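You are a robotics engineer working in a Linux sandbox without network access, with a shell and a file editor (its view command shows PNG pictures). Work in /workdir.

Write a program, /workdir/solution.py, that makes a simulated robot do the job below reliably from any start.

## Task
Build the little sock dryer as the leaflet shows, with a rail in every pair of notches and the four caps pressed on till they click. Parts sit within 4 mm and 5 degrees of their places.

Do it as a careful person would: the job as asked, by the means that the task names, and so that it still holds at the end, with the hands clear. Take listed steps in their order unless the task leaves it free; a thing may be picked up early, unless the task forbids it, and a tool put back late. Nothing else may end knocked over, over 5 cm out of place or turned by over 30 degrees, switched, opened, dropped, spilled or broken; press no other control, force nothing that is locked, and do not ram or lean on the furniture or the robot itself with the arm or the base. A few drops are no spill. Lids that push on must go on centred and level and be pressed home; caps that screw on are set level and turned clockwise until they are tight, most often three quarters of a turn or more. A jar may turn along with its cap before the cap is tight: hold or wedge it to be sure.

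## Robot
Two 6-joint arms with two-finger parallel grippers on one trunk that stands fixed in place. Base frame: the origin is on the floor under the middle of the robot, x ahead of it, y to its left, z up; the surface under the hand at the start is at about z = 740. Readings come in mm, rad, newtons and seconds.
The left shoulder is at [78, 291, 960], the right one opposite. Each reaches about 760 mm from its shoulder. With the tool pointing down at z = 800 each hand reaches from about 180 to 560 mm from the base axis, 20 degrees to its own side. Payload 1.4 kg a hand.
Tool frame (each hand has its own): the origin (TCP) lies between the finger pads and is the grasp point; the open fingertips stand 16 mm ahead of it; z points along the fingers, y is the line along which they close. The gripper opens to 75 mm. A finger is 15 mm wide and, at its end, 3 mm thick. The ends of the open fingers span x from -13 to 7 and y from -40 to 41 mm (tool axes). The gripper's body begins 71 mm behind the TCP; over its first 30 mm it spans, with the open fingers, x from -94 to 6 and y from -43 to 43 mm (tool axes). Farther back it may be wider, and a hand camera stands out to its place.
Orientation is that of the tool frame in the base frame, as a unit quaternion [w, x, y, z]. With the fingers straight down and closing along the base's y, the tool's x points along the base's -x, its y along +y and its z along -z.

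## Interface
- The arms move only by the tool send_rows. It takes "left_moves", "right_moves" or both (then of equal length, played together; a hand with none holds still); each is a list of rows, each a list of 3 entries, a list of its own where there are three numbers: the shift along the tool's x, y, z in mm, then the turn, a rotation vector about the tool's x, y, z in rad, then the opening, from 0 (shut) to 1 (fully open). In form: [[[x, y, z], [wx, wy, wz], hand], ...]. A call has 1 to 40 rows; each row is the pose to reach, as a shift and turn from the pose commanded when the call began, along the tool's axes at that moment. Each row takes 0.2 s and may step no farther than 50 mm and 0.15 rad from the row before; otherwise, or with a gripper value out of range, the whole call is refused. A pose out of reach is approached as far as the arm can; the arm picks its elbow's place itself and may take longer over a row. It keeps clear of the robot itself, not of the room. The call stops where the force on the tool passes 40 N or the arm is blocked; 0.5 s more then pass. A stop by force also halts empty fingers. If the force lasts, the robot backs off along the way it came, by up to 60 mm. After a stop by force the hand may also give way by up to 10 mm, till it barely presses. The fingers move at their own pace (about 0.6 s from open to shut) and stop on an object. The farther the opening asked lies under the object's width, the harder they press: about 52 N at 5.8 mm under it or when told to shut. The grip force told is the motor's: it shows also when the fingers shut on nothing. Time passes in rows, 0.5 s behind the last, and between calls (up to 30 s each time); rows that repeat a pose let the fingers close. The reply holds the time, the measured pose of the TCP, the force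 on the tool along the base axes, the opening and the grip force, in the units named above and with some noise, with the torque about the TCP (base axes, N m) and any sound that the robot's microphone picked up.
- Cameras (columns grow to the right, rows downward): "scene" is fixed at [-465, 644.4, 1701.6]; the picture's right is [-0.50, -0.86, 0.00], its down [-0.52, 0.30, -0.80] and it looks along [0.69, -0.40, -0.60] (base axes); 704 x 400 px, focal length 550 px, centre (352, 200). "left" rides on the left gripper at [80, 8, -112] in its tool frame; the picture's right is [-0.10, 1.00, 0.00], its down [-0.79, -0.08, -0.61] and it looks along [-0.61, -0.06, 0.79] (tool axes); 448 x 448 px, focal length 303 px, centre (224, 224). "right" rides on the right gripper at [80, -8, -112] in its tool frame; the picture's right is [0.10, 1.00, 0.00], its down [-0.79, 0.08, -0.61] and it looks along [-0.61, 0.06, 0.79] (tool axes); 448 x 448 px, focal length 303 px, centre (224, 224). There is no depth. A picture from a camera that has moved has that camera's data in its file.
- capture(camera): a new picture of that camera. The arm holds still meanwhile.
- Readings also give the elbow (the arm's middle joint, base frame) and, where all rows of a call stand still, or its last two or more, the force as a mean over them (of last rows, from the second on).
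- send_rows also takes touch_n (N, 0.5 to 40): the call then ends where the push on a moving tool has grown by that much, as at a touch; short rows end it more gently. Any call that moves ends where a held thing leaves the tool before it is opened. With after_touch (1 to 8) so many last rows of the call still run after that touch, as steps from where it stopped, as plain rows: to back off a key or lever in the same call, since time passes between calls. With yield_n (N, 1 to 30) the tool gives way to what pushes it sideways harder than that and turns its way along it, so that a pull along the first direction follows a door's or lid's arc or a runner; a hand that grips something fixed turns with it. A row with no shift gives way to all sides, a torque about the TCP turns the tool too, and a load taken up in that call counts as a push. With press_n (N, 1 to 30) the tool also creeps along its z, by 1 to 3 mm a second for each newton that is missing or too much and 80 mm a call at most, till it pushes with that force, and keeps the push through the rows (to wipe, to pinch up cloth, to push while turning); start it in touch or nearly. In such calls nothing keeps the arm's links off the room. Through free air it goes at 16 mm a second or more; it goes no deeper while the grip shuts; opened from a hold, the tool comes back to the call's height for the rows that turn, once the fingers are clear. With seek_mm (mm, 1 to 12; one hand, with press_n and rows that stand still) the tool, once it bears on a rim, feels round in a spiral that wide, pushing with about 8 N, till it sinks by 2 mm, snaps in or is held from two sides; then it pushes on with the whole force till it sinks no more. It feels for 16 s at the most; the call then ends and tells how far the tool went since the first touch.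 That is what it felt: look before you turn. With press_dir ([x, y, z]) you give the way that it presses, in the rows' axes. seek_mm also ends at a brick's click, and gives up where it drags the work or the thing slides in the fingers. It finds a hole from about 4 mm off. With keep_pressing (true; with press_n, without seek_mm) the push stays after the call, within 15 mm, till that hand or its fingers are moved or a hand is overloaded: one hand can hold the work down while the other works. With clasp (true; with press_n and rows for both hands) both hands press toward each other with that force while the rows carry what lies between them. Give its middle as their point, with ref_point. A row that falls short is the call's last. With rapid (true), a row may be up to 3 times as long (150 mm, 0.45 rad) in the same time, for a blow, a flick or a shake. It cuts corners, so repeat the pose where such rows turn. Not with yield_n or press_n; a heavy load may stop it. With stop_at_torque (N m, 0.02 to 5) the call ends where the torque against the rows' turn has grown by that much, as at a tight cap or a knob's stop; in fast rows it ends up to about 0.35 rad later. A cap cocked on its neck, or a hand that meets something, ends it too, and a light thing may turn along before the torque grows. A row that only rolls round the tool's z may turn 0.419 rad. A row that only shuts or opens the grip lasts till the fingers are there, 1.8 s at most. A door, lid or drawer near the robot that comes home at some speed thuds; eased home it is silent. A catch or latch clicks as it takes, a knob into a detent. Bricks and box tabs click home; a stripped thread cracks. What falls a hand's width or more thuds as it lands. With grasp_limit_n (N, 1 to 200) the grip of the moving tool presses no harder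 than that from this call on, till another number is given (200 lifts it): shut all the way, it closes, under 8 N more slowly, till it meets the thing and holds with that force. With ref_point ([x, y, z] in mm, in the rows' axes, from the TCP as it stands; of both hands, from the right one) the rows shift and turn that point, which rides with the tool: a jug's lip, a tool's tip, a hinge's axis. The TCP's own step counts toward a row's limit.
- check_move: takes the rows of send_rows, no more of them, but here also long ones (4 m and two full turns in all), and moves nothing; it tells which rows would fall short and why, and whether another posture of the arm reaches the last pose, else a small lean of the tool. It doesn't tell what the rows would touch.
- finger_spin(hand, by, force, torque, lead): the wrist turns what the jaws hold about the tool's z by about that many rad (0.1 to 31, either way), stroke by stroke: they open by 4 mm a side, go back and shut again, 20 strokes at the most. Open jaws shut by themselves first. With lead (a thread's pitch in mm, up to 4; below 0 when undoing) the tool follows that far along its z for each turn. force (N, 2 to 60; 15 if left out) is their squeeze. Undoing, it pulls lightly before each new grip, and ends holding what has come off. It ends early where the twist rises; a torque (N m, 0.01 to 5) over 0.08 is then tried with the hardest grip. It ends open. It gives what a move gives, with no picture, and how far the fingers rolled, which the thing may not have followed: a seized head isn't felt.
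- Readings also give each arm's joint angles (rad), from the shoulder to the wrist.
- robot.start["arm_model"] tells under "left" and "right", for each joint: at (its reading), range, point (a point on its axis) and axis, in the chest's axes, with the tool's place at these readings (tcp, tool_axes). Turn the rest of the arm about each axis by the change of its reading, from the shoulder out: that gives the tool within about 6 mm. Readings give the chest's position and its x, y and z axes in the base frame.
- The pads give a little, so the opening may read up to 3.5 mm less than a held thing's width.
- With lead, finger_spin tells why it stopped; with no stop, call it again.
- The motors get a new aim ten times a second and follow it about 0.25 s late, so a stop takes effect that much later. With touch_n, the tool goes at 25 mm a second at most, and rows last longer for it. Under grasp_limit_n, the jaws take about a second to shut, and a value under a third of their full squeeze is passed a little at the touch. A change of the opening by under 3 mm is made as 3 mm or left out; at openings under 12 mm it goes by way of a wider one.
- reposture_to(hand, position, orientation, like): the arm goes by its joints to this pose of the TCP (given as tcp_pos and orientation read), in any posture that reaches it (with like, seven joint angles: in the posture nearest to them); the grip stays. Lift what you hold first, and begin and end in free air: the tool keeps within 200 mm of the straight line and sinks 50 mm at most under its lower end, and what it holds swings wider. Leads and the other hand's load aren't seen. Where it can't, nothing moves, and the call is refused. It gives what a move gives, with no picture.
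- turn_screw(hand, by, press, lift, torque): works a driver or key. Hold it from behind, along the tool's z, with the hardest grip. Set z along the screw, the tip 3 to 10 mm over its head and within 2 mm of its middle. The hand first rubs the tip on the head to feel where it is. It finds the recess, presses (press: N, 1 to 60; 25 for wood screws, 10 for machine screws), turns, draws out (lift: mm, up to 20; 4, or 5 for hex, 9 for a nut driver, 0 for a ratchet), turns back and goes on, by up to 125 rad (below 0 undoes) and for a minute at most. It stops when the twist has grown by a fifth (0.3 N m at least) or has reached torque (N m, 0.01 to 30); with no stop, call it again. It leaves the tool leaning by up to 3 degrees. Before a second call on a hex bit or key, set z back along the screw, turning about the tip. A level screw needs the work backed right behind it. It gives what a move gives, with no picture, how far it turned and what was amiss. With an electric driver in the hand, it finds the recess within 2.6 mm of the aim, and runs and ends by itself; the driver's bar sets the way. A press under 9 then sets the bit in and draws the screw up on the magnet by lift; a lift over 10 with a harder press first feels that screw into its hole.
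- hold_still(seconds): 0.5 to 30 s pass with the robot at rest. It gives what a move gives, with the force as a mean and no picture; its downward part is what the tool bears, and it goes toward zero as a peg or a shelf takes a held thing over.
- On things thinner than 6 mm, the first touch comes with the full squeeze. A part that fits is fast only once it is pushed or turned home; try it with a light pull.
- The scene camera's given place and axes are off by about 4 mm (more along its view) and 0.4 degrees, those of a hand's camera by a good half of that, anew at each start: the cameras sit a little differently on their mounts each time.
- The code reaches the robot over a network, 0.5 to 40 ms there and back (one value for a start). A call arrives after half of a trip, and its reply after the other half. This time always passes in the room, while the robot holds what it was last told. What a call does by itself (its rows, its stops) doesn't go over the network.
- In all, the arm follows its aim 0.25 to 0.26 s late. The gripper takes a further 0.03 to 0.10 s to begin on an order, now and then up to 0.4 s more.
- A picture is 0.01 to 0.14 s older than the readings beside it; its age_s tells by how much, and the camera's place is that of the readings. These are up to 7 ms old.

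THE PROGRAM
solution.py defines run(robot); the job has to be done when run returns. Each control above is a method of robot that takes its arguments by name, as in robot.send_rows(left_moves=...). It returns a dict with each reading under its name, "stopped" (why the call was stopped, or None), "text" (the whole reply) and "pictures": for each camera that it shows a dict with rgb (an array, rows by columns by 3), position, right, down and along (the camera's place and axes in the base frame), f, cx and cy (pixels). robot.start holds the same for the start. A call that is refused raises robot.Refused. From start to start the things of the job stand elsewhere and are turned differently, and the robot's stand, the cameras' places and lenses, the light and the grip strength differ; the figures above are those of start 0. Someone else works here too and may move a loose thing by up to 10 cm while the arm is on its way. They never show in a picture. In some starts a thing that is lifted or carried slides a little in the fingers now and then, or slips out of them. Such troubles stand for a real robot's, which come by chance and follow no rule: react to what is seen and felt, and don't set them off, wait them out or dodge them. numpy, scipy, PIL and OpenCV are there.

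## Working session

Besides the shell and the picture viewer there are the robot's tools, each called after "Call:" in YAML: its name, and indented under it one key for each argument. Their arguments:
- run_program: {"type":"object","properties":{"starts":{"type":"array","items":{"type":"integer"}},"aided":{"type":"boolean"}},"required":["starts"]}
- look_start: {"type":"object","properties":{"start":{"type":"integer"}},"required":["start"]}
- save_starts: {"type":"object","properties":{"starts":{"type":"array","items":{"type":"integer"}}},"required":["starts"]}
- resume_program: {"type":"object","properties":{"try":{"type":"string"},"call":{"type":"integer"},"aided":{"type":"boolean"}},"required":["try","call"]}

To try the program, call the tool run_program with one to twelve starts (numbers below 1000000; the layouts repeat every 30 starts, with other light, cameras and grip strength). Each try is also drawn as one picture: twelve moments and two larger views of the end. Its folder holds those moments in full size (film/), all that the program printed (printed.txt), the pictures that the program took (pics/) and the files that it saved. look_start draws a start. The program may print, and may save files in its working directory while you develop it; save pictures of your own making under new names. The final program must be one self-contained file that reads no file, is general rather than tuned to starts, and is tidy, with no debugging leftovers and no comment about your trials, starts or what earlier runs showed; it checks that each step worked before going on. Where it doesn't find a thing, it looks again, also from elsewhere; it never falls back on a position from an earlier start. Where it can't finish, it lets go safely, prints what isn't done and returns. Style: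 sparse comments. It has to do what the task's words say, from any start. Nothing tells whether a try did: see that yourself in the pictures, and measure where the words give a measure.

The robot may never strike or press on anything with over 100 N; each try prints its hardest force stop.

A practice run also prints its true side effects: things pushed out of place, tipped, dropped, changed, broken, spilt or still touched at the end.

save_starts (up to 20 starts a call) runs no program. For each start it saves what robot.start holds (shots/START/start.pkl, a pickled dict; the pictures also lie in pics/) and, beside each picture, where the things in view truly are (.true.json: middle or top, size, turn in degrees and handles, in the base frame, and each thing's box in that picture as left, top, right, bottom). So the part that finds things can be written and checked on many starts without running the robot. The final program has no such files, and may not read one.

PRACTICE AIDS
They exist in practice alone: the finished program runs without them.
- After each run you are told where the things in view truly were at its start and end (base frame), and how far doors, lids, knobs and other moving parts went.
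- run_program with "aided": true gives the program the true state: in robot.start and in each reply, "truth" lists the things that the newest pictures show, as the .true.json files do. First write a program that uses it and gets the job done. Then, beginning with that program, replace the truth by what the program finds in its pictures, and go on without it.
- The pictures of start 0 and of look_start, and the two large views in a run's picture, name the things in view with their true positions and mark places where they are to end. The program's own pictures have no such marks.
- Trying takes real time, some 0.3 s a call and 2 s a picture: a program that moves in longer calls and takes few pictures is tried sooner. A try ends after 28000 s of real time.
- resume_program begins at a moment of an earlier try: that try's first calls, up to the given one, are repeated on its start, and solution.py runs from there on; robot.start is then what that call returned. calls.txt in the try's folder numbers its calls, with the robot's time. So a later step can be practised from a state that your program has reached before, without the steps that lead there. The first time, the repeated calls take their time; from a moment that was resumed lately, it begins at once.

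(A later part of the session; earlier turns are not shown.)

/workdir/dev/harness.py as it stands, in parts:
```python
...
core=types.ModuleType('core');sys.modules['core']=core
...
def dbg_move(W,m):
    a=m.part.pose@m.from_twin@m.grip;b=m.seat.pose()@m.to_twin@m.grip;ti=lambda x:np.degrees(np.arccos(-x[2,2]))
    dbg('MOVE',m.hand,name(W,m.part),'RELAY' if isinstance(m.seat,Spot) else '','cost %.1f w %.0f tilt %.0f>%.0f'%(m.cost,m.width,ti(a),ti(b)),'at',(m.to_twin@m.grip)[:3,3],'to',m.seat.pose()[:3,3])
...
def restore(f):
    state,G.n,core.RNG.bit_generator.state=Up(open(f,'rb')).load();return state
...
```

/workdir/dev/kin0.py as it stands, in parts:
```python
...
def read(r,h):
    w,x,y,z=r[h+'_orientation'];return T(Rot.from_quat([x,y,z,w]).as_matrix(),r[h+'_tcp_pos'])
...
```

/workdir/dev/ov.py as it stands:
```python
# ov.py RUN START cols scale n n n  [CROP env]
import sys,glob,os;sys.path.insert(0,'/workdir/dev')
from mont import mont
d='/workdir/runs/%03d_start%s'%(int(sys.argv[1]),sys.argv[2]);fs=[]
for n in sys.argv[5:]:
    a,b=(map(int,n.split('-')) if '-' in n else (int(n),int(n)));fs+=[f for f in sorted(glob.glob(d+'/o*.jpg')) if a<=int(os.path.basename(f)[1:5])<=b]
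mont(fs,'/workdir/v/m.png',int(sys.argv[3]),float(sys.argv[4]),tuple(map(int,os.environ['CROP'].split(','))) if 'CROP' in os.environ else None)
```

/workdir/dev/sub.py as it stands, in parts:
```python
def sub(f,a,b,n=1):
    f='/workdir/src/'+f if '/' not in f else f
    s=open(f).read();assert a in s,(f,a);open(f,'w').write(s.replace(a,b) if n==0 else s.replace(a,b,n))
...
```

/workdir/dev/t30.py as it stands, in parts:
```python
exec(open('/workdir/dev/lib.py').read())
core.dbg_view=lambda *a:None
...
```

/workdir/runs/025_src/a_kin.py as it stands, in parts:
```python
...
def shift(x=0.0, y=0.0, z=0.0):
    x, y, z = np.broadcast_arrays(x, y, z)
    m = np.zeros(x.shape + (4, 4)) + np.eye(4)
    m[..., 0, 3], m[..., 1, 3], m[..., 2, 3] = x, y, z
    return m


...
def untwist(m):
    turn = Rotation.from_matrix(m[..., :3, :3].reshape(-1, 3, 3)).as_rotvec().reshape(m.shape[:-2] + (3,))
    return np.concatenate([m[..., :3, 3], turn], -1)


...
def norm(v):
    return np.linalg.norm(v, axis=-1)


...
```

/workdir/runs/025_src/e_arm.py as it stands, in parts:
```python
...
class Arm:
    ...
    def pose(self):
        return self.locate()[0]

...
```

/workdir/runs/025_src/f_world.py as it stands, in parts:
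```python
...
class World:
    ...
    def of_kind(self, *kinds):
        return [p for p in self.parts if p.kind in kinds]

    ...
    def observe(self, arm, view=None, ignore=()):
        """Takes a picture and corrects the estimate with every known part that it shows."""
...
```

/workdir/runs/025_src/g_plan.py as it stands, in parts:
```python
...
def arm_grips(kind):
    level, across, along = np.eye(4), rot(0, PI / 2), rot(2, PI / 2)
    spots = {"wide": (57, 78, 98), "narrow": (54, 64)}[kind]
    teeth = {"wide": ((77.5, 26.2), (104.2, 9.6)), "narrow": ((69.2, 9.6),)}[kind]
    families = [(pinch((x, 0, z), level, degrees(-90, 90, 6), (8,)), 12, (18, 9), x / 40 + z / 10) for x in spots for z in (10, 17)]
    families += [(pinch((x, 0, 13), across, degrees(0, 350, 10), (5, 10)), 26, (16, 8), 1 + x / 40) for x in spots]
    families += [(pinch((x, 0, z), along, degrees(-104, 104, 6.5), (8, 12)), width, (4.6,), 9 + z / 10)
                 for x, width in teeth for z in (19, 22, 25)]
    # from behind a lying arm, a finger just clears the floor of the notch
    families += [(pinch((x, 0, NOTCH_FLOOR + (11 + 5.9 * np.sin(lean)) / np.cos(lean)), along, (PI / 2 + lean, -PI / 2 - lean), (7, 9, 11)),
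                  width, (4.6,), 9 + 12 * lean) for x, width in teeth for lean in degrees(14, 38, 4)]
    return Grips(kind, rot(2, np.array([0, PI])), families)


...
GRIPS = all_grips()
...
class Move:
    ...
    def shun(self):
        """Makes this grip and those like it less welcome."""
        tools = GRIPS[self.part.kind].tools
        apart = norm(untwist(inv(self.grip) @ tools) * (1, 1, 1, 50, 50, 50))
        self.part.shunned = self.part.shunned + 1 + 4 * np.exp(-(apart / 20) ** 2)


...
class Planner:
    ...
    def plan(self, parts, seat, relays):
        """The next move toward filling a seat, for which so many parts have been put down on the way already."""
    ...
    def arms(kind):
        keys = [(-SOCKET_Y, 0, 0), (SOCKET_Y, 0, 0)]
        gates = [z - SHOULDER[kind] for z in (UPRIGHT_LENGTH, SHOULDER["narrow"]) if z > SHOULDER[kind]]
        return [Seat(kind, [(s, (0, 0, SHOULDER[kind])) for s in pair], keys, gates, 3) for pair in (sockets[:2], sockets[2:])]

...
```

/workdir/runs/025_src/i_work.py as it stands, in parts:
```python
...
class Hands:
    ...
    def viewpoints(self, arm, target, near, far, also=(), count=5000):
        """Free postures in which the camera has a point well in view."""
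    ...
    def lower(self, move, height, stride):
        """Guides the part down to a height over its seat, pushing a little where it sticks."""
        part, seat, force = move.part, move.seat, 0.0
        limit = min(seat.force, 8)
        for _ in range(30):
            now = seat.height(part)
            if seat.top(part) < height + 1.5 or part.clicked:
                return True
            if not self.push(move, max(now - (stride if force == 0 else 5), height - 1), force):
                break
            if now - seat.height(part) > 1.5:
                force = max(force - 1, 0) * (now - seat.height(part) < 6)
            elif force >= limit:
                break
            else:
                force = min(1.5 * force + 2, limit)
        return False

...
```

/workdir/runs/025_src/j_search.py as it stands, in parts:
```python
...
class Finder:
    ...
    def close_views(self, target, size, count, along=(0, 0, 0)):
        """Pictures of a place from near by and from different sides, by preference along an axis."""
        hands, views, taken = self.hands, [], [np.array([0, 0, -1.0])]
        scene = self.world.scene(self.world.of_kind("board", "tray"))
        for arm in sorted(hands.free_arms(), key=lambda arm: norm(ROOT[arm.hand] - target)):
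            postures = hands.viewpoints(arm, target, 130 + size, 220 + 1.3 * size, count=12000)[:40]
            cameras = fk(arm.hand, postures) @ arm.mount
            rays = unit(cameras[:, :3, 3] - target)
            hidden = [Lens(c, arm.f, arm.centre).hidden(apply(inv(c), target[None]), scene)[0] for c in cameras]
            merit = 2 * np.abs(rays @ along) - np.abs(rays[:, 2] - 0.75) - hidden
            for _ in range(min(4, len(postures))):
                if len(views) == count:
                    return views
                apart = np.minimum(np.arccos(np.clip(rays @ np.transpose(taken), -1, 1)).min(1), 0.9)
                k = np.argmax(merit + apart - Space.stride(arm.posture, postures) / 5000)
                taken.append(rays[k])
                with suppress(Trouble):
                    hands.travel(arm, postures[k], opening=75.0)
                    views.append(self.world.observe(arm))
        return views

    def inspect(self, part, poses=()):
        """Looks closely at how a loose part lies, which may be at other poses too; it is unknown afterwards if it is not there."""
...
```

View /workdir/v/a.png

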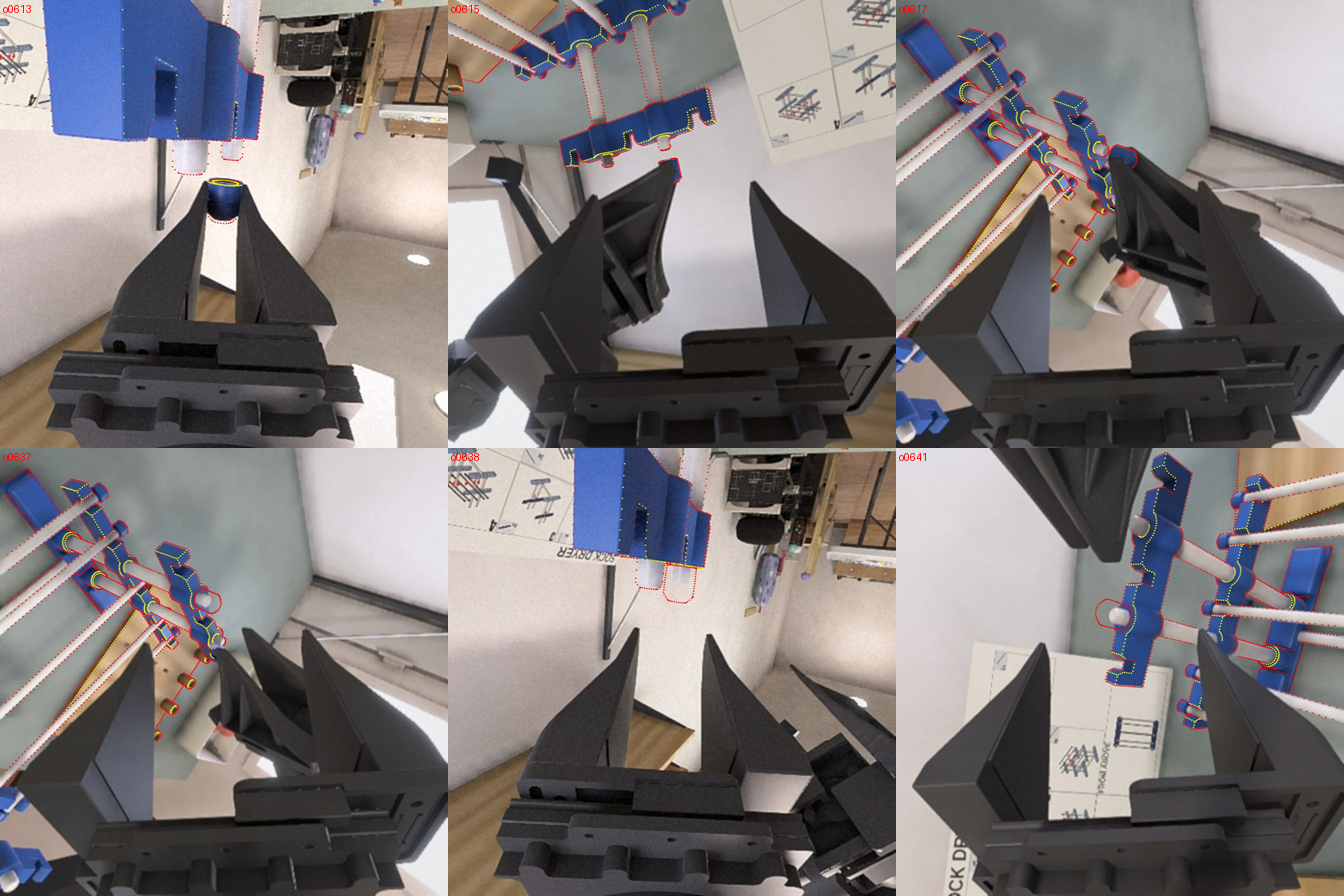

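```bash
cd /workdir && awk -F'[][]' '$2>=918 && $2<=960' runs/025_start130/log.txt | cut -c1-110 | grep -v travel | head -50; sed -n 1,95p src/j_search.py
```

```text
[918] CHECKPOINT cap clock 2135 real 2166 cpu 378
[925] REPLY left hand out of reach, approached as far as the arm can row 1 (row 1: joint 4 at its end (1 is at
[939] see l ba0:0.95/269 tr0:0.93/607 wi0:1.00/132 wi1:0.88/85 ra1:0.98/322 ra2:0.98/320 ra3:0.98/318 ra6:0.99
[939] see l ba0:0.94/400 tr0:0.97/477 up2:0.84/126 up3:0.56/107 wi0:0.97/145 ra0:0.87/74 ra1:1.00/167 ra2:1.00
[939] see l ba0:0.92/703 bo0:0.74/85 tr0:0.93/570 up1:0.60/40 up2:0.88/161 up3:0.77/199 wi0:0.99/334 wi1:0.91/
[939] see r ba0:0.89/685 bo0:0.93/823 tr0:0.49/100 up3:0.92/78 wi0:0.97/161 wi1:0.89/88 na0:0.96/37 na1:1.00/3
[939] see r ba0:0.92/475 bo0:0.96/599 tr0:0.17/55 up2:0.84/36 up3:0.92/76 wi0:0.98/149 wi1:0.89/54 ra0:0.90/12
[939] see r ba0:0.90/589 bo0:0.93/690 tr0:0.89/53 up0:0.80/33 up1:0.97/48 up2:0.95/61 up3:0.97/56 wi0:0.84/37 
[939] see r ba0:0.85/697 bo0:0.96/415 tr0:0.81/221 up0:0.84/67 up1:0.83/64 up2:0.93/41 up3:0.89/143 wi0:0.95/1
[939] guess cap 0.70/59 [675.1 -82.3 754.1] [ 0.5 -0.1  0.9] yaw 61
[939] guess cap 0.95/85 [680.6 -78.2 748.1] [-0.8 -0.1  0.6] yaw 58
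[939] guess cap 0.63/55 [677.8 -79.5 749.1] [-0.5  0.  -0.9] yaw -121
[957] see l ba0:0.93/558 bo0:0.73/153 tr0:0.94/521 up0:0.68/66 up2:0.78/153 up3:0.74/171 wi0:0.96/356 wi1:0.85
[957] see l ba0:0.91/596 tr0:0.96/503 up0:0.64/70 up1:0.41/45 up2:0.84/90 wi0:0.99/187 wi1:0.91/91 ra1:0.97/28
[957] see l ba0:0.86/608 bo0:0.85/216 tr0:0.97/197 up2:0.79/163 up3:0.90/164 wi0:0.97/302 na1:0.93/140 ra0:0.9
[957] see l ba0:0.92/595 bo0:0.65/175 tr0:0.92/280 up0:0.80/67 up1:0.78/71 up2:0.80/146 up3:0.79/163 wi0:0.97/
[957] see r ba0:0.90/546 bo0:0.92/847 tr0:0.32/117 up3:1.00/34 wi0:0.96/114 wi1:0.85/68 ra0:0.96/181 ra4:0.98/
[957] see r ba0:0.98/38 bo0:0.93/734
[957] see r ba0:0.85/502 bo0:0.91/576 tr0:0.84/77 up2:0.89/37 up3:0.97/91 wi0:0.91/179 ra0:0.98/226 ra4:0.98/2
[957] see r ba0:0.92/726 bo0:0.94/517 tr0:0.90/253 up0:0.83/73 up1:0.82/65 up2:0.95/137 up3:0.95/122 wi0:0.95/
[957] guess cap 0.73/82 [681.6 -77.6 748.5] [ 0.5 -0.2  0.9] yaw 21
[957] guess cap 0.67/82 [683.1 -77.7 748.7] [-1.   0.   0.2] yaw -23
[957] guess cap 0.58/71 [681.2 -77.9 748. ] [-0.2 -0.1 -1. ] yaw -141
# ---------------------------------------------------------------- looking for things

def overviews(hand):
    """High postures from which a hand's camera sees its side of the table."""
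    far, near = (-0.22, -0.02, -0.08), (-0.3, 0.25, -0.08)
    return [np.array([yaw * SIDE[hand], *pitches, 0, 0]) for yaw, pitches in ((0.2, far), (0.1, near), (-0.55, near), (-0.5, far))]


# half turns that change a part's outline only a little
REVERSALS = {"wide": rot(0, PI), "narrow": rot(0, PI), "upright": rot(0, PI)}


class Finder:
    def __init__(self, hands):
        self.hands, self.world = hands, hands.world

    def clues(self, views):
        scene = self.world.scene(self.world.of_kind("board", "tray"))
        return [Clues(view, scene) for view in views]

    def tour(self, stray):
        views = []
        for arm in self.hands.free_arms():
            for posture in overviews(arm.hand):
                posture = posture + stray * RNG.uniform(-1, 1, 6) * (0.3, 0, 0, 0, 0.1, 0.5)
                if self.hands.space(arm, gap=75.0).clearance(posture)[0] > 20:
                    with suppress(Trouble):
                        self.hands.travel(arm, posture, opening=75.0)
                        views.append(self.world.picture(arm))
            with suppress(Trouble):
                self.hands.park(arm)
        return views

    def survey(self):
        """Learns the arms' faults from the base, then finds the holders, their stock and what lies loose."""
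        world = self.world
        for attempt in range(3):
            views = self.tour(attempt > 0)
            if (world.base.known or self.anchor(views)) and all(p.known or self.add_holder(p, views) for p in (world.tray, world.board)):
                break
        else:
            raise Trouble("the base, the board or the tray was not found")
        world.site = world.board.pose
        for view in views:
            world.review(view, [world.base])
        for part in [p for p in world.parts if p.known and p.parent is not None and p.kind != "upright"]:
            _, share, length = fit(part.shape, part.pose, spread_about(part.shape.middle, 1, 0.3), views, world.scene([part]), 100)
            dbg("stock", part.kind, share, length)
            part.known = part.sure = share > 0.4
        around = apply(world.base.pose, np.c_[np.linspace(-80, 80, 20), np.resize([-45, 45], 20), np.zeros(20)])
        world.front_edge = table_edge([Clues(v, world.scene()) for v in views], around, (world.board.middle[1], world.tray.middle[1]))
        self.sweep(views, ["wide", "narrow", "upright", "rail"])
        self.sweep(views, ["cap"])

    def anchor(self, views):
        world, base = self.world, self.world.base
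        found = [(*hunt(PROBES["base"][0], [clues], self.allowed(), 3000), clues.view) for clues in self.clues(views)]
        dbg("anchor", np.array([f[1] for f in found]) * 100)
        found = sorted([f for f in found if f[1] > 0.4], key=lambda f: -f[1])
        if not found:
            return False
        base.put(None, found[0][0], spread_about((0, 0, 0), (30, 30, 0.1), (0.02, 0.02, 5)))
        base.known = self.confirm(base, [view for _, _, view in found])
        return base.known

    def confirm(self, part, views):
        """Corrects the estimate with earlier views; True if any of them shows a part where it is thought to be."""
        return any([self.world.review(view) and part.found for view in views])

    def add_holder(self, holder, views):
        world = self.world
        for view in views:
            with view.arm.as_at(view):
                world.aim(view)
        pose, score = hunt(PROBES[holder.kind][0], self.clues(views), self.allowed(), 8000)
        flat = spread_about(holder.shape.middle, (4, 4, 0.1), (0.02, 0.02, 1))
        dbg("holder", holder.kind, score, pose[:3, 3], heading(pose) / DEG)
        if score < 0.7:
            return False
        holder.put(None, pose, flat)
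        for kind, local in STOCK[holder.kind]:
            play = {"upright": (0.3, 0.4), "rail": ((2, 0.5, 0.5), 0.1)}.get(kind, ((1, 1, 0.3), (0.1, 0.1, 0.5)))
            part = next(p for p in world.of_kind(kind) if not p.known)
            part.put(holder, local, spread_about((0, 0, 15), *play))
            part.sure = True
        return True

    def allowed(self, centre=None, radius=None):
        site = self.world.site

        def test(points):
            good = (points[:, 0] > 150) & (points[:, 0] < 850) & (centre is None or norm(points[:, :2] - centre[:2]) < radius)
            for pose, half, _, _ in [] if site is None else moved(site, SURROUNDINGS):
                good &= (np.abs(apply(inv(pose), points)) > half)[:, :2].any(1)
            return good
```

```bash
cd /workdir && cat > dev/t31.py <<'E'
import glob,re,sys
import numpy as np
n=0
for f in sorted(glob.glob('runs/02[1-9]_start*/log.txt')):
    kind=None;seq=None
    for l in open(f,errors='ignore'):
        m=re.match(r'\[(\d+)\] (.*)',l)
        if not m: continue
        k,t=m.groups()
        if t.startswith('MOVE'): kind=t.split()[2][:2];tilt=t.split('tilt ')[1].split()[0]
        if kind!='ca': continue
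        if t.startswith('settle'): seq=[];k0=k
        elif seq is not None and t.startswith('push to'):
            F=int(t.split()[4]);v=[float(x) for x in t.split('[')[1].split(']')[0].split()]
            seq.append((F,v[2],np.hypot(v[0],v[1])))
        elif seq is not None and (t.startswith(('STUCK','REPLY heard','TROUBLE','CHECKPOINT'))):
            n+=1
            low=[s for s in seq if s[0] in (2,3,4,5,6,7)]
            if low or 'snap' not in t: print(f[5:-8],k0,tilt,' '.join('%d:%.1f/%.1f'%s for s in seq[:8]),'->',t[:26])
            seq=None
print(n)
E
python3 dev/t31.py | cut -c1-170
```

```text
021_start68 529 40>40 0:1.1/0.1 8:-3.1/0.7 11:-5.2/0.5 -> TROUBLE the cap is not hom
021_start82 566 20>20 0:8.1/1.1 0:7.3/1.1 2:7.2/3.2 5:6.7/3.2 8:6.3/3.3 -> STUCK 9.5
021_start82 631 20>20 0:3.3/1.1 8:-0.8/1.5 11:-2.2/1.4 14:-2.8/0.1 17:-3.0/0.7 20:-3.8/0.3 24:-5.6/0.4 28:-9.9/1.7 -> TROUBLE the cap is not hom
021_start87 543 40>40 0:8.2/2.1 0:7.1/3.9 2:6.4/3.8 5:5.5/4.4 8:4.8/2.9 -> STUCK 9.5
021_start87 632 1>90 0:2.9/0.5 8:-0.2/1.4 11:-0.8/1.1 -> TROUBLE the cap is not hom
022_start102 636 40>100 0:2.1/0.6 -> TROUBLE the cap is not hom
022_start112 560 50>50 0:8.3/2.1 0:5.9/3.8 0:6.0/2.9 2:5.9/2.7 -> REPLY heard snap
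023_start108 456 40>40 0:5.1/1.2 0:3.7/2.9 2:3.7/3.9 5:2.2/2.6 8:1.5/1.9 11:0.6/0.8 -> REPLY heard snap
024_start124 574 11>80 0:4.0/1.2 0:2.3/0.9 8:0.7/1.3 11:-1.0/0.9 -> TROUBLE the cap is not hom
024_start128 520 39>40 0:4.2/0.6 0:1.8/0.5 8:-2.4/1.9 11:-4.7/0.4 -> TROUBLE the cap is not hom
024_start134 507 30>30 0:8.6/1.8 0:7.6/4.6 2:7.6/2.2 5:6.0/1.4 4:6.4/2.8 8:5.2/2.5 -> STUCK 9.5
024_start135 533 29>30 0:4.2/1.4 0:4.0/1.2 2:0.5/0.4 8:-0.2/1.3 11:-1.8/1.6 -> REPLY heard snap
024_start144 515 40>40 0:4.0/0.9 0:3.8/1.4 2:2.8/1.7 8:0.8/0.5 11:1.4/0.6 14:-0.8/1.2 -> REPLY heard snap
024_start144 589 21>70 0:9.3/3.4 0:9.1/3.7 2:8.4/3.1 5:7.6/2.5 8:6.4/2.7 -> STUCK 9.5
025_start120 598 40>40 0:8.6/1.6 0:6.9/4.8 0:7.0/4.6 2:7.3/3.0 5:5.8/5.0 8:4.1/2.7 7:5.9/3.5 8:4.1/2.3 -> STUCK 9.5
025_start125 618 30>30 0:4.1/3.2 0:4.2/2.9 2:2.0/1.2 8:-0.0/1.4 11:0.2/0.5 -> REPLY heard snap
025_start130 620 21>70 0:6.9/3.2 0:6.1/3.2 2:5.4/2.7 5:5.0/4.1 8:1.8/2.1 8:2.0/3.1 11:0.8/2.4 -> REPLY heard thud
025_start132 602 39>100 0:2.2/1.0 -> TROUBLE the cap is not hom
025_start147 539 12>80 0:1.4/0.6 8:-1.2/1.0 11:-3.3/0.6 14:-4.0/0.7 17:-5.1/2.1 -> TROUBLE the cap is not hom
193
```

```bash
cd /workdir && python3 - <<'E'
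exec(open('dev/sub.py').read())
sub('src/i_work.py','''        limit = min(seat.force, 8)
''','''        limit = 8 if part.kind == "upright" else 3  # a harder push would turn a part that has caught on an edge in the fingers
''')
E
cat > dev/t32.py <<'E'
exec(open('/workdir/dev/lib.py').read())
core.dbg_view=lambda *a:None
B=restore('runs/025_start130/ck1011.pkl');W=B.world
cap=[p for p in W.of_kind('cap') if p.seat is None][0]
print(cap.known,cap.middle,cap.pose[:3,2])
tg=np.array([682,-77,748.5])
for arm in W.arms.values():
    for near,far,count in ((130+cap.shape.size,220+1.3*cap.shape.size,12000),(150,320,12000),(150,420,25000)):
        t=time.time();q=B.hands.viewpoints(arm,tg,near,far,count=count);print(arm.hand,near,far,len(q),time.time()-t)
seat=[s for s in B.steps[4] if s.part is None][0]
for yaw in (0,60,120,180,240,300):
    cap.put(None,shift(682,-77,TABLE)@rot(2,yaw*DEG)@RESTS['cap'][1],0)
    t=time.time();m=B.planner.plan([cap],seat,0);print(yaw,'%.0fs'%(time.time()-t),end=' ')
    if m: dbg_move(W,m)
    else: print(None)
E
python3 dev/t32.py
```

```text
False [683.5 -76.4 746.8] [-1.   0.2 -0.2]
left 142.50699503530328 236.25909354589425 0 0.10707950592041016
left 150 320 0 0.13348007202148438
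left 150 420 24 0.3417670726776123
right 142.50699503530328 236.25909354589425 0 0.16478371620178223
right 150 320 11 0.16970562934875488
right 150 420 310 0.3681008815765381
0 16s None
60 14s None
120 15s None
180 18s None
240 16s None
300 14s None
```

```bash
cd /workdir && python3 - <<'E'
exec(open('dev/sub.py').read())
sub('src/j_search.py','''                    views.append(self.world.observe(arm))
        return views

    def inspect''','''                    views.append(self.world.observe(arm))
        return views if views or size > 200 else self.close_views(target, size + 130, count, along)

    def inspect''')
E
X="see |travel|guess" W=150 dev/lg 025 120 372 500; cat > dev/t33.py <<'E'
import glob,re,sys
import numpy as np,collections
S=collections.defaultdict(list)
for f in sorted(glob.glob('runs/02[1-9]_start*/log.txt')):
    kind=None
    for l in open(f,errors='ignore'):
        m=re.match(r'\[(\d+)\] (.*)',l)
        if not m: continue
        k,t=m.groups()
        if t.startswith('MOVE'): kind=t.split()[2][:2];w=t.split(' w ')[1].split()[0];tilt=t.split('tilt ')[1].split()[0];hand=t.split()[1]
        elif t.startswith('take at'): v=[float(x) for x in t.split('[')[1].split(']')[0].split()]
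        elif t.startswith('gap'):
            g,ww=map(float,t.split()[1:3]);ok=-4.5<g-ww<1
            S[kind,w].append((np.linalg.norm(v[:3]),ok))
            if not ok: print(f[5:-8],k,hand,kind,w,tilt,v[:3],g)
for k,v in sorted(S.items()):
    v=np.array(v);print(k,len(v),'fail',int((v[:,1]==0).sum()),'err pct',np.percentile(v[:,0],[50,90,100]).round(1),'ok>4:',int(((v[:,0]>4)&(v[:,1]==1)).sum()))
E
python3 dev/t33.py
```

```text
[378] take at [ 0. 1.2 -0.7 -0.4 0.5 -0.2]
[379] gap 8.4 9.6
[383] doubt 0.55 misfit [ 0.7 -1.1 44.1 -0.2 -0.5 -1.1]
[383] watch expects 0.55 of 17
[384] doubt 0.55 misfit [ 0.7 -1.1 44.1 -0.2 -0.5 -1.1]
[385] watch expects 0.55 of 16
[386] doubt 0.37 misfit [ 0.7 -1. 44.4 -0.4 -0.6 -1. ]
[390] settle 0.68 [ 0.1 -0.3 41.3 -0.6 -0.4 -0.5]
[391] push to 29.3 F 0 [-3.1 0.5 35.5 0.1 0.3 0.8] f [ 5.3 -2.3 3.7]
[392] push to 27.5 F 0 [-1.1 4.8 33.6 0. 0.1 1.6] f [-1.4 1.1 3.6]
[393] push to 27.5 F 0 [-0.9 1.6 28.3 0.1 0. 0.4] f [-3.5 1.7 -2.4]
[394] push to 12.3 F 0 [-1.5 -2.9 9.4 0.1 0. -0.4] f [ 5.7 -2.8 1.4]
[395] push to -1.5 F 0 [-0.8 -0.2 -1.4 0. 0. 0. ] f [0.4 0.3 2.1]
[399] examine 2.28 [-1.2 -0.4 -0.5 -0.6 0.3 0.4] [-0.4 -0.7]
[400] examine 0.50 [-0.1 0.2 -0.2 -0.5 0.1 0.9] [-0.2 -0.3]
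[400] CHECKPOINT narrow clock 825 real 910 cpu 139
[400] MOVE left na0 cost 16.8 w 10 tilt 47>46 at [-69.2 -10.3 28.6] to [335.2 229. 962.8]
[412] take at [ 1.6 -2. 2.9 -1. 0.1 -0.4]
[413] gap 0.0 9.6
[415] TROUBLE the narrow was not gripped
[423] MOVE right na0 RELAY cost 27.7 w 10 tilt 40>39 at [69.2 -9.5 29.8] to [416.1 84.4 740. ]
[433] take at [-8.8 -1.3 -8. -0.1 3.2 0.4]
[434] gap 0.0 9.6
[436] TROUBLE the narrow was not gripped
[443] MOVE left na0 cost 20.9 w 10 tilt 46>46 at [-69.2 -10.3 28.6] to [335.2 229.1 962.8]
[455] take at [-4.1 2.9 -8.4 -0.5 1.2 0.3]
[456] gap 0.0 9.6
[458] TROUBLE the narrow was not gripped
[466] MOVE left na0 cost 30.2 w 10 tilt 46>46 at [-69.2 -10.3 28.6] to [335.2 229.1 962.8]
[474] REPLY the left forearm leant on something, up to 4 N 
[475] take at [ 0.8 -0.2 0.6 -0.2 -0. 0.5]
[476] gap 0.0 9.6
[478] TROUBLE the narrow was not gripped
[486] MOVE right na0 cost 10.7 w 12 tilt 48>48 at [61.6 0. 20.5] to [335.2 229. 962.8]
[492] take at [-0.1 -0.2 0.6 -0.1 -0. -0.2]
[493] gap 11.3 12.0
[497] doubt 1.06 misfit [ 0.7 -1.8 50.3 0.6 0.2 -0.1]
[499] watch expects 0.54 of 17
[500] doubt 0.36 misfit [ 1.6 -1.3 50.8 0.3 0.3 1. ]
021_start68 203 right wi 26 31>30 [-8.4, 2.7, -9.8] 0.0
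021_start74 188 left wi 10 45>46 [-2.4, 4.6, -9.4] 0.0
021_start86 537 right ca 17 14>5 [-0.4, 2.0, 0.3] 18.0
022_start95 483 right na 12 0>0 [-0.8, -0.3, -2.1] 15.5
023_start109 383 left na 10 52>52 [-2.6, -3.3, -5.2] 0.0
024_start144 377 left na 10 45>45 [-0.1, -1.4, -8.0] 0.0
024_start144 399 left na 10 46>45 [-2.0, -4.7, -5.3] 0.0
025_start120 413 left na 10 47>46 [1.6, -2.0, 2.9] 0.0
025_start120 434 right na 10 40>39 [-8.8, -1.3, -8.0] 0.0
025_start120 456 left na 10 46>46 [-4.1, 2.9, -8.4] 0.0
025_start120 476 left na 10 46>46 [0.8, -0.2, 0.6] 0.0
('ba', '12') 58 fail 0 err pct [1.5 2.6 3.1] ok>4: 0
('ba', '26') 12 fail 0 err pct [1.7 2.1 2.7] ok>4: 0
('ca', '17') 236 fail 1 err pct [1.5 2.3 4. ] ok>4: 0
('ca', '19') 3 fail 0 err pct [2.4 3.8 4.2] ok>4: 1
('na', '10') 26 fail 7 err pct [ 1.1  7.7 12. ] ok>4: 0
('na', '12') 91 fail 1 err pct [1.4 2.3 2.7] ok>4: 0
('na', '26') 5 fail 0 err pct [1.3 2.8 3.1] ok>4: 0
('ra', '8') 376 fail 0 err pct [1.4 2.2 3. ] ok>4: 0
('up', '13') 192 fail 0 err pct [1.5 2.4 3.2] ok>4: 0
('wi', '10') 18 fail 1 err pct [ 0.9  1.6 10.7] ok>4: 0
('wi', '12') 83 fail 0 err pct [1.4 2.5 2.9] ok>4: 0
('wi', '26') 13 fail 1 err pct [ 1.1  3.5 13.2] ok>4: 0
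```

```bash
cd /workdir && grep -aE "guess narrow" runs/025_start120/log.txt | awk -F'[][]' '$2>400' | awk '!s[$1]++' | cut -c1-110; grep -aE "^\[(40[0-9]|41[0-4]|4[67][0-9])\] " runs/025_start120/log.txt | grep -av guess | cut -c1-130; ls runs/025_start120/o04[0-8]* | sed 's/.*\/o//' | tr '\n' ' '
```

```text
[423] guess narrow 0.21/278 [631.9 -85.  764.3] [-0.  0.  1.] yaw -87
[443] guess narrow 0.23/294 [633.9 -86.  762.8] [0.  0.1 1. ] yaw -93
[466] guess narrow 0.24/304 [631.9 -87.3 763.7] [-0. -0.  1.] yaw -85
[486] guess narrow 0.18/178 [640.4 -86.3 761.1] [-0.  -0.1  1. ] yaw -96
[400] see l bo0:1.00/52 up0:0.80/59 up1:0.94/91 wi0:0.97/127 na0:0.96/250 na1:0.99/528 ra3:0.97/41 ra6:0.69/49
[400] examine 0.50 [-0.1  0.2 -0.2 -0.5  0.1  0.9] [-0.2 -0.3]
[400] CHECKPOINT narrow clock 825 real 910 cpu 139
[400] MOVE left na0  cost 16.8 w 10 tilt 47>46 at [-69.2 -10.3  28.6] to [335.2 229.  962.8]
[400] travel right 2 clear 40
[401] travel left 12 clear 11
[403] see l ba0:0.84/73 bo0:1.00/101 na0:0.94/597
[412] take at [ 1.6 -2.   2.9 -1.   0.1 -0.4]
[413] gap 0.0 9.6
[460] travel right 2 clear 40
[462] see r bo0:0.63/486
[462] travel right 3 clear 27
[464] see r ba0:0.83/482 bo0:0.81/552 tr0:0.47/255 up0:0.94/77 up1:0.79/89 wi0:0.82/241 ra0:0.34/32 ra1:0.94/52 ra2:0.67/163 ra3:0
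[464] travel right 6 clear 22
[466] see r ba0:0.98/72 bo0:0.65/447
[466] see r bo0:0.89/350 na0:0.91/443
[466] see r ba0:0.83/482 bo0:0.88/514 tr0:0.47/255 up0:0.95/77 up1:0.78/89 wi0:0.82/241 na0:0.94/380 ra0:0.33/32 ra1:0.95/52 ra2:0
[466] see r ba0:0.96/72 bo0:0.86/347 na0:0.78/477
[466] MOVE left na0  cost 30.2 w 10 tilt 46>46 at [-69.2 -10.3  28.6] to [335.2 229.1 962.8]
[466] travel right 2 clear 40
[467] travel left 11 clear 2
[470] see l bo0:1.00/102 na0:0.94/614
[474] REPLY the left forearm leant on something, up to 4 N 
[475] take at [ 0.8 -0.2  0.6 -0.2 -0.   0.5]
[476] gap 0.0 9.6
[478] TROUBLE the narrow was not gripped
[478] travel left 13 clear 4
0400.jpg 0403.jpg 0419.jpg 0421.jpg 0423.jpg 0426.jpg 0439.jpg 0441.jpg 0443.jpg 0447.jpg 0462.jpg 0464.jpg 0466.jpg 0470.jpg 0482.jpg 0484.jpg 0486.jpg 0489.jpg 
```

```bash
cd /workdir && python3 dev/ov.py 025 120 3 0.5 403 423 426 447 470 489 2>&1 | tail -1; grep -aE "guess narrow 0.9" runs/025_start120/log.txt | awk -F'[][]' '$2>400' | awk '!s[$1]++' | cut -c1-110
```

```text
[443] guess narrow 0.90/1370 [635.3 -86.  763.9] [0. 0. 1.] yaw -81
```

View /workdir/v/m.png

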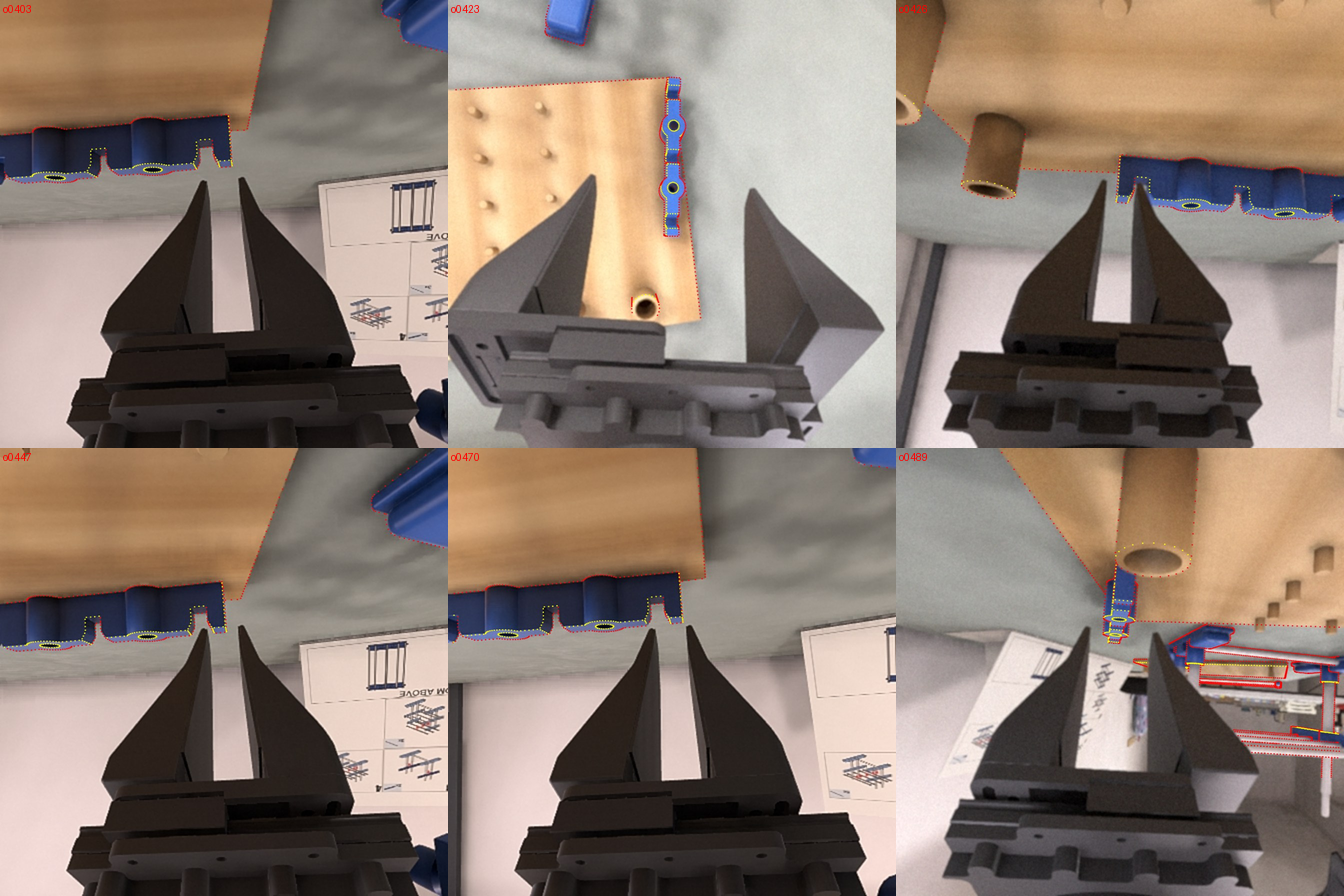

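```bash
cd /workdir && cat > dev/t34.py <<'E'
import glob,re,sys
import numpy as np,collections
S=collections.defaultdict(lambda:[0,0,0,collections.Counter()])
for f in sorted(glob.glob('runs/02[1-9]_start*/log.txt')):
    key=None
    for l in open(f,errors='ignore'):
        m=re.match(r'\[(\d+)\] (.*)',l)
        if not m: continue
        k,t=m.groups()
        if t.startswith('MOVE'):
            key=(t.split()[2][:2],t.split(' w ')[1].split()[0],'RELAY' in t);S[key][0]+=1
        elif t.startswith('CHECKPOINT'): key=None
        elif key and t.startswith('STUCK'): S[key][1]+=1
        elif key and t.startswith('TROUBLE'): S[key][2]+=1;S[key][3][' '.join(t.split()[3:7])]+=1
        elif key and 'leant' in t: print(f,k,t[:70].strip())
for k,v in sorted(S.items()): print(k,v[:3],dict(v[3]))
E
python3 dev/t34.py; grep -al "leant" runs/02*/log.txt
```

```text
runs/025_start120/log.txt 474 REPLY the left forearm leant on something, up to 4 N
('ba', '12', True) [63, 0, 0] {}
('ba', '26', True) [13, 0, 0] {}
('ca', '17', False) [212, 5, 29] {'is not home': 19, 'cannot be seen over': 5, 'is not where it': 2, 'arm was stopped (stopped': 1, 'arm was stopped (left': 2}
('ca', '17', True) [32, 0, 3] {'is not where it': 2, 'was not gripped': 1}
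('ca', '19', True) [3, 0, 0] {}
('na', '10', False) [17, 1, 7] {'was not gripped': 6, 'is not where it': 1}
('na', '10', True) [10, 0, 1] {'was not gripped': 1}
('na', '12', False) [86, 20, 11] {'slipped out of the': 1, 'was moved': 2, 'cannot be seen over': 6, 'is not where it': 2}
('na', '12', True) [7, 0, 1] {'was not gripped': 1}
('na', '26', False) [4, 0, 0] {}
('na', '26', True) [1, 0, 0] {}
('ra', '8', False) [376, 0, 1] {'is not home': 1}
('up', '13', False) [195, 6, 3] {'is not where it': 3}
('wi', '10', False) [18, 2, 2] {'was not gripped': 1, 'is not where it': 1}
('wi', '10', True) [1, 0, 0] {}
('wi', '12', False) [79, 30, 6] {'slipped out of the': 2, 'is not where it': 1, 'arm was stopped (left': 1, 'is not home': 2}
('wi', '12', True) [6, 0, 0] {}
('wi', '26', False) [9, 1, 2] {'is not where it': 1, 'arm was stopped (right': 1}
('wi', '26', True) [6, 0, 1] {'was not gripped': 1}
runs/025_start120/log.txt
```

```bash
cd /workdir && python3 - <<'E'
exec(open('dev/sub.py').read())
sub('src/g_plan.py','width, (4.6,), 9 + z / 10)','width, (4.6,), 12 + z / 10)')
sub('src/g_plan.py','width, (4.6,), 9 + 12 * lean)','width, (4.6,), 12 + 12 * lean)')
sub('src/g_plan.py','''        tools = GRIPS[self.part.kind].tools
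        apart = norm(untwist(inv(self.grip) @ tools) * (1, 1, 1, 50, 50, 50))
        self.part.shunned = self.part.shunned + 1 + 4 * np.exp(-(apart / 20) ** 2)''','''        grips = GRIPS[self.part.kind]
        apart = norm(untwist(inv(self.grip) @ grips.tools) * (1, 1, 1, 50, 50, 50))
        self.part.shunned = self.part.shunned + 0.5 + 2 * (grips.width == self.width) + 4 * np.exp(-(apart / 20) ** 2)''')
E
timeout 400 python3 dev/fake.py 3 2>&1 | tail -2; rm -rf runs/026_src; cp -r src runs/026_src
```

```text
Not in place: 2 x narrow arm
Not in place: 4 x cap
```

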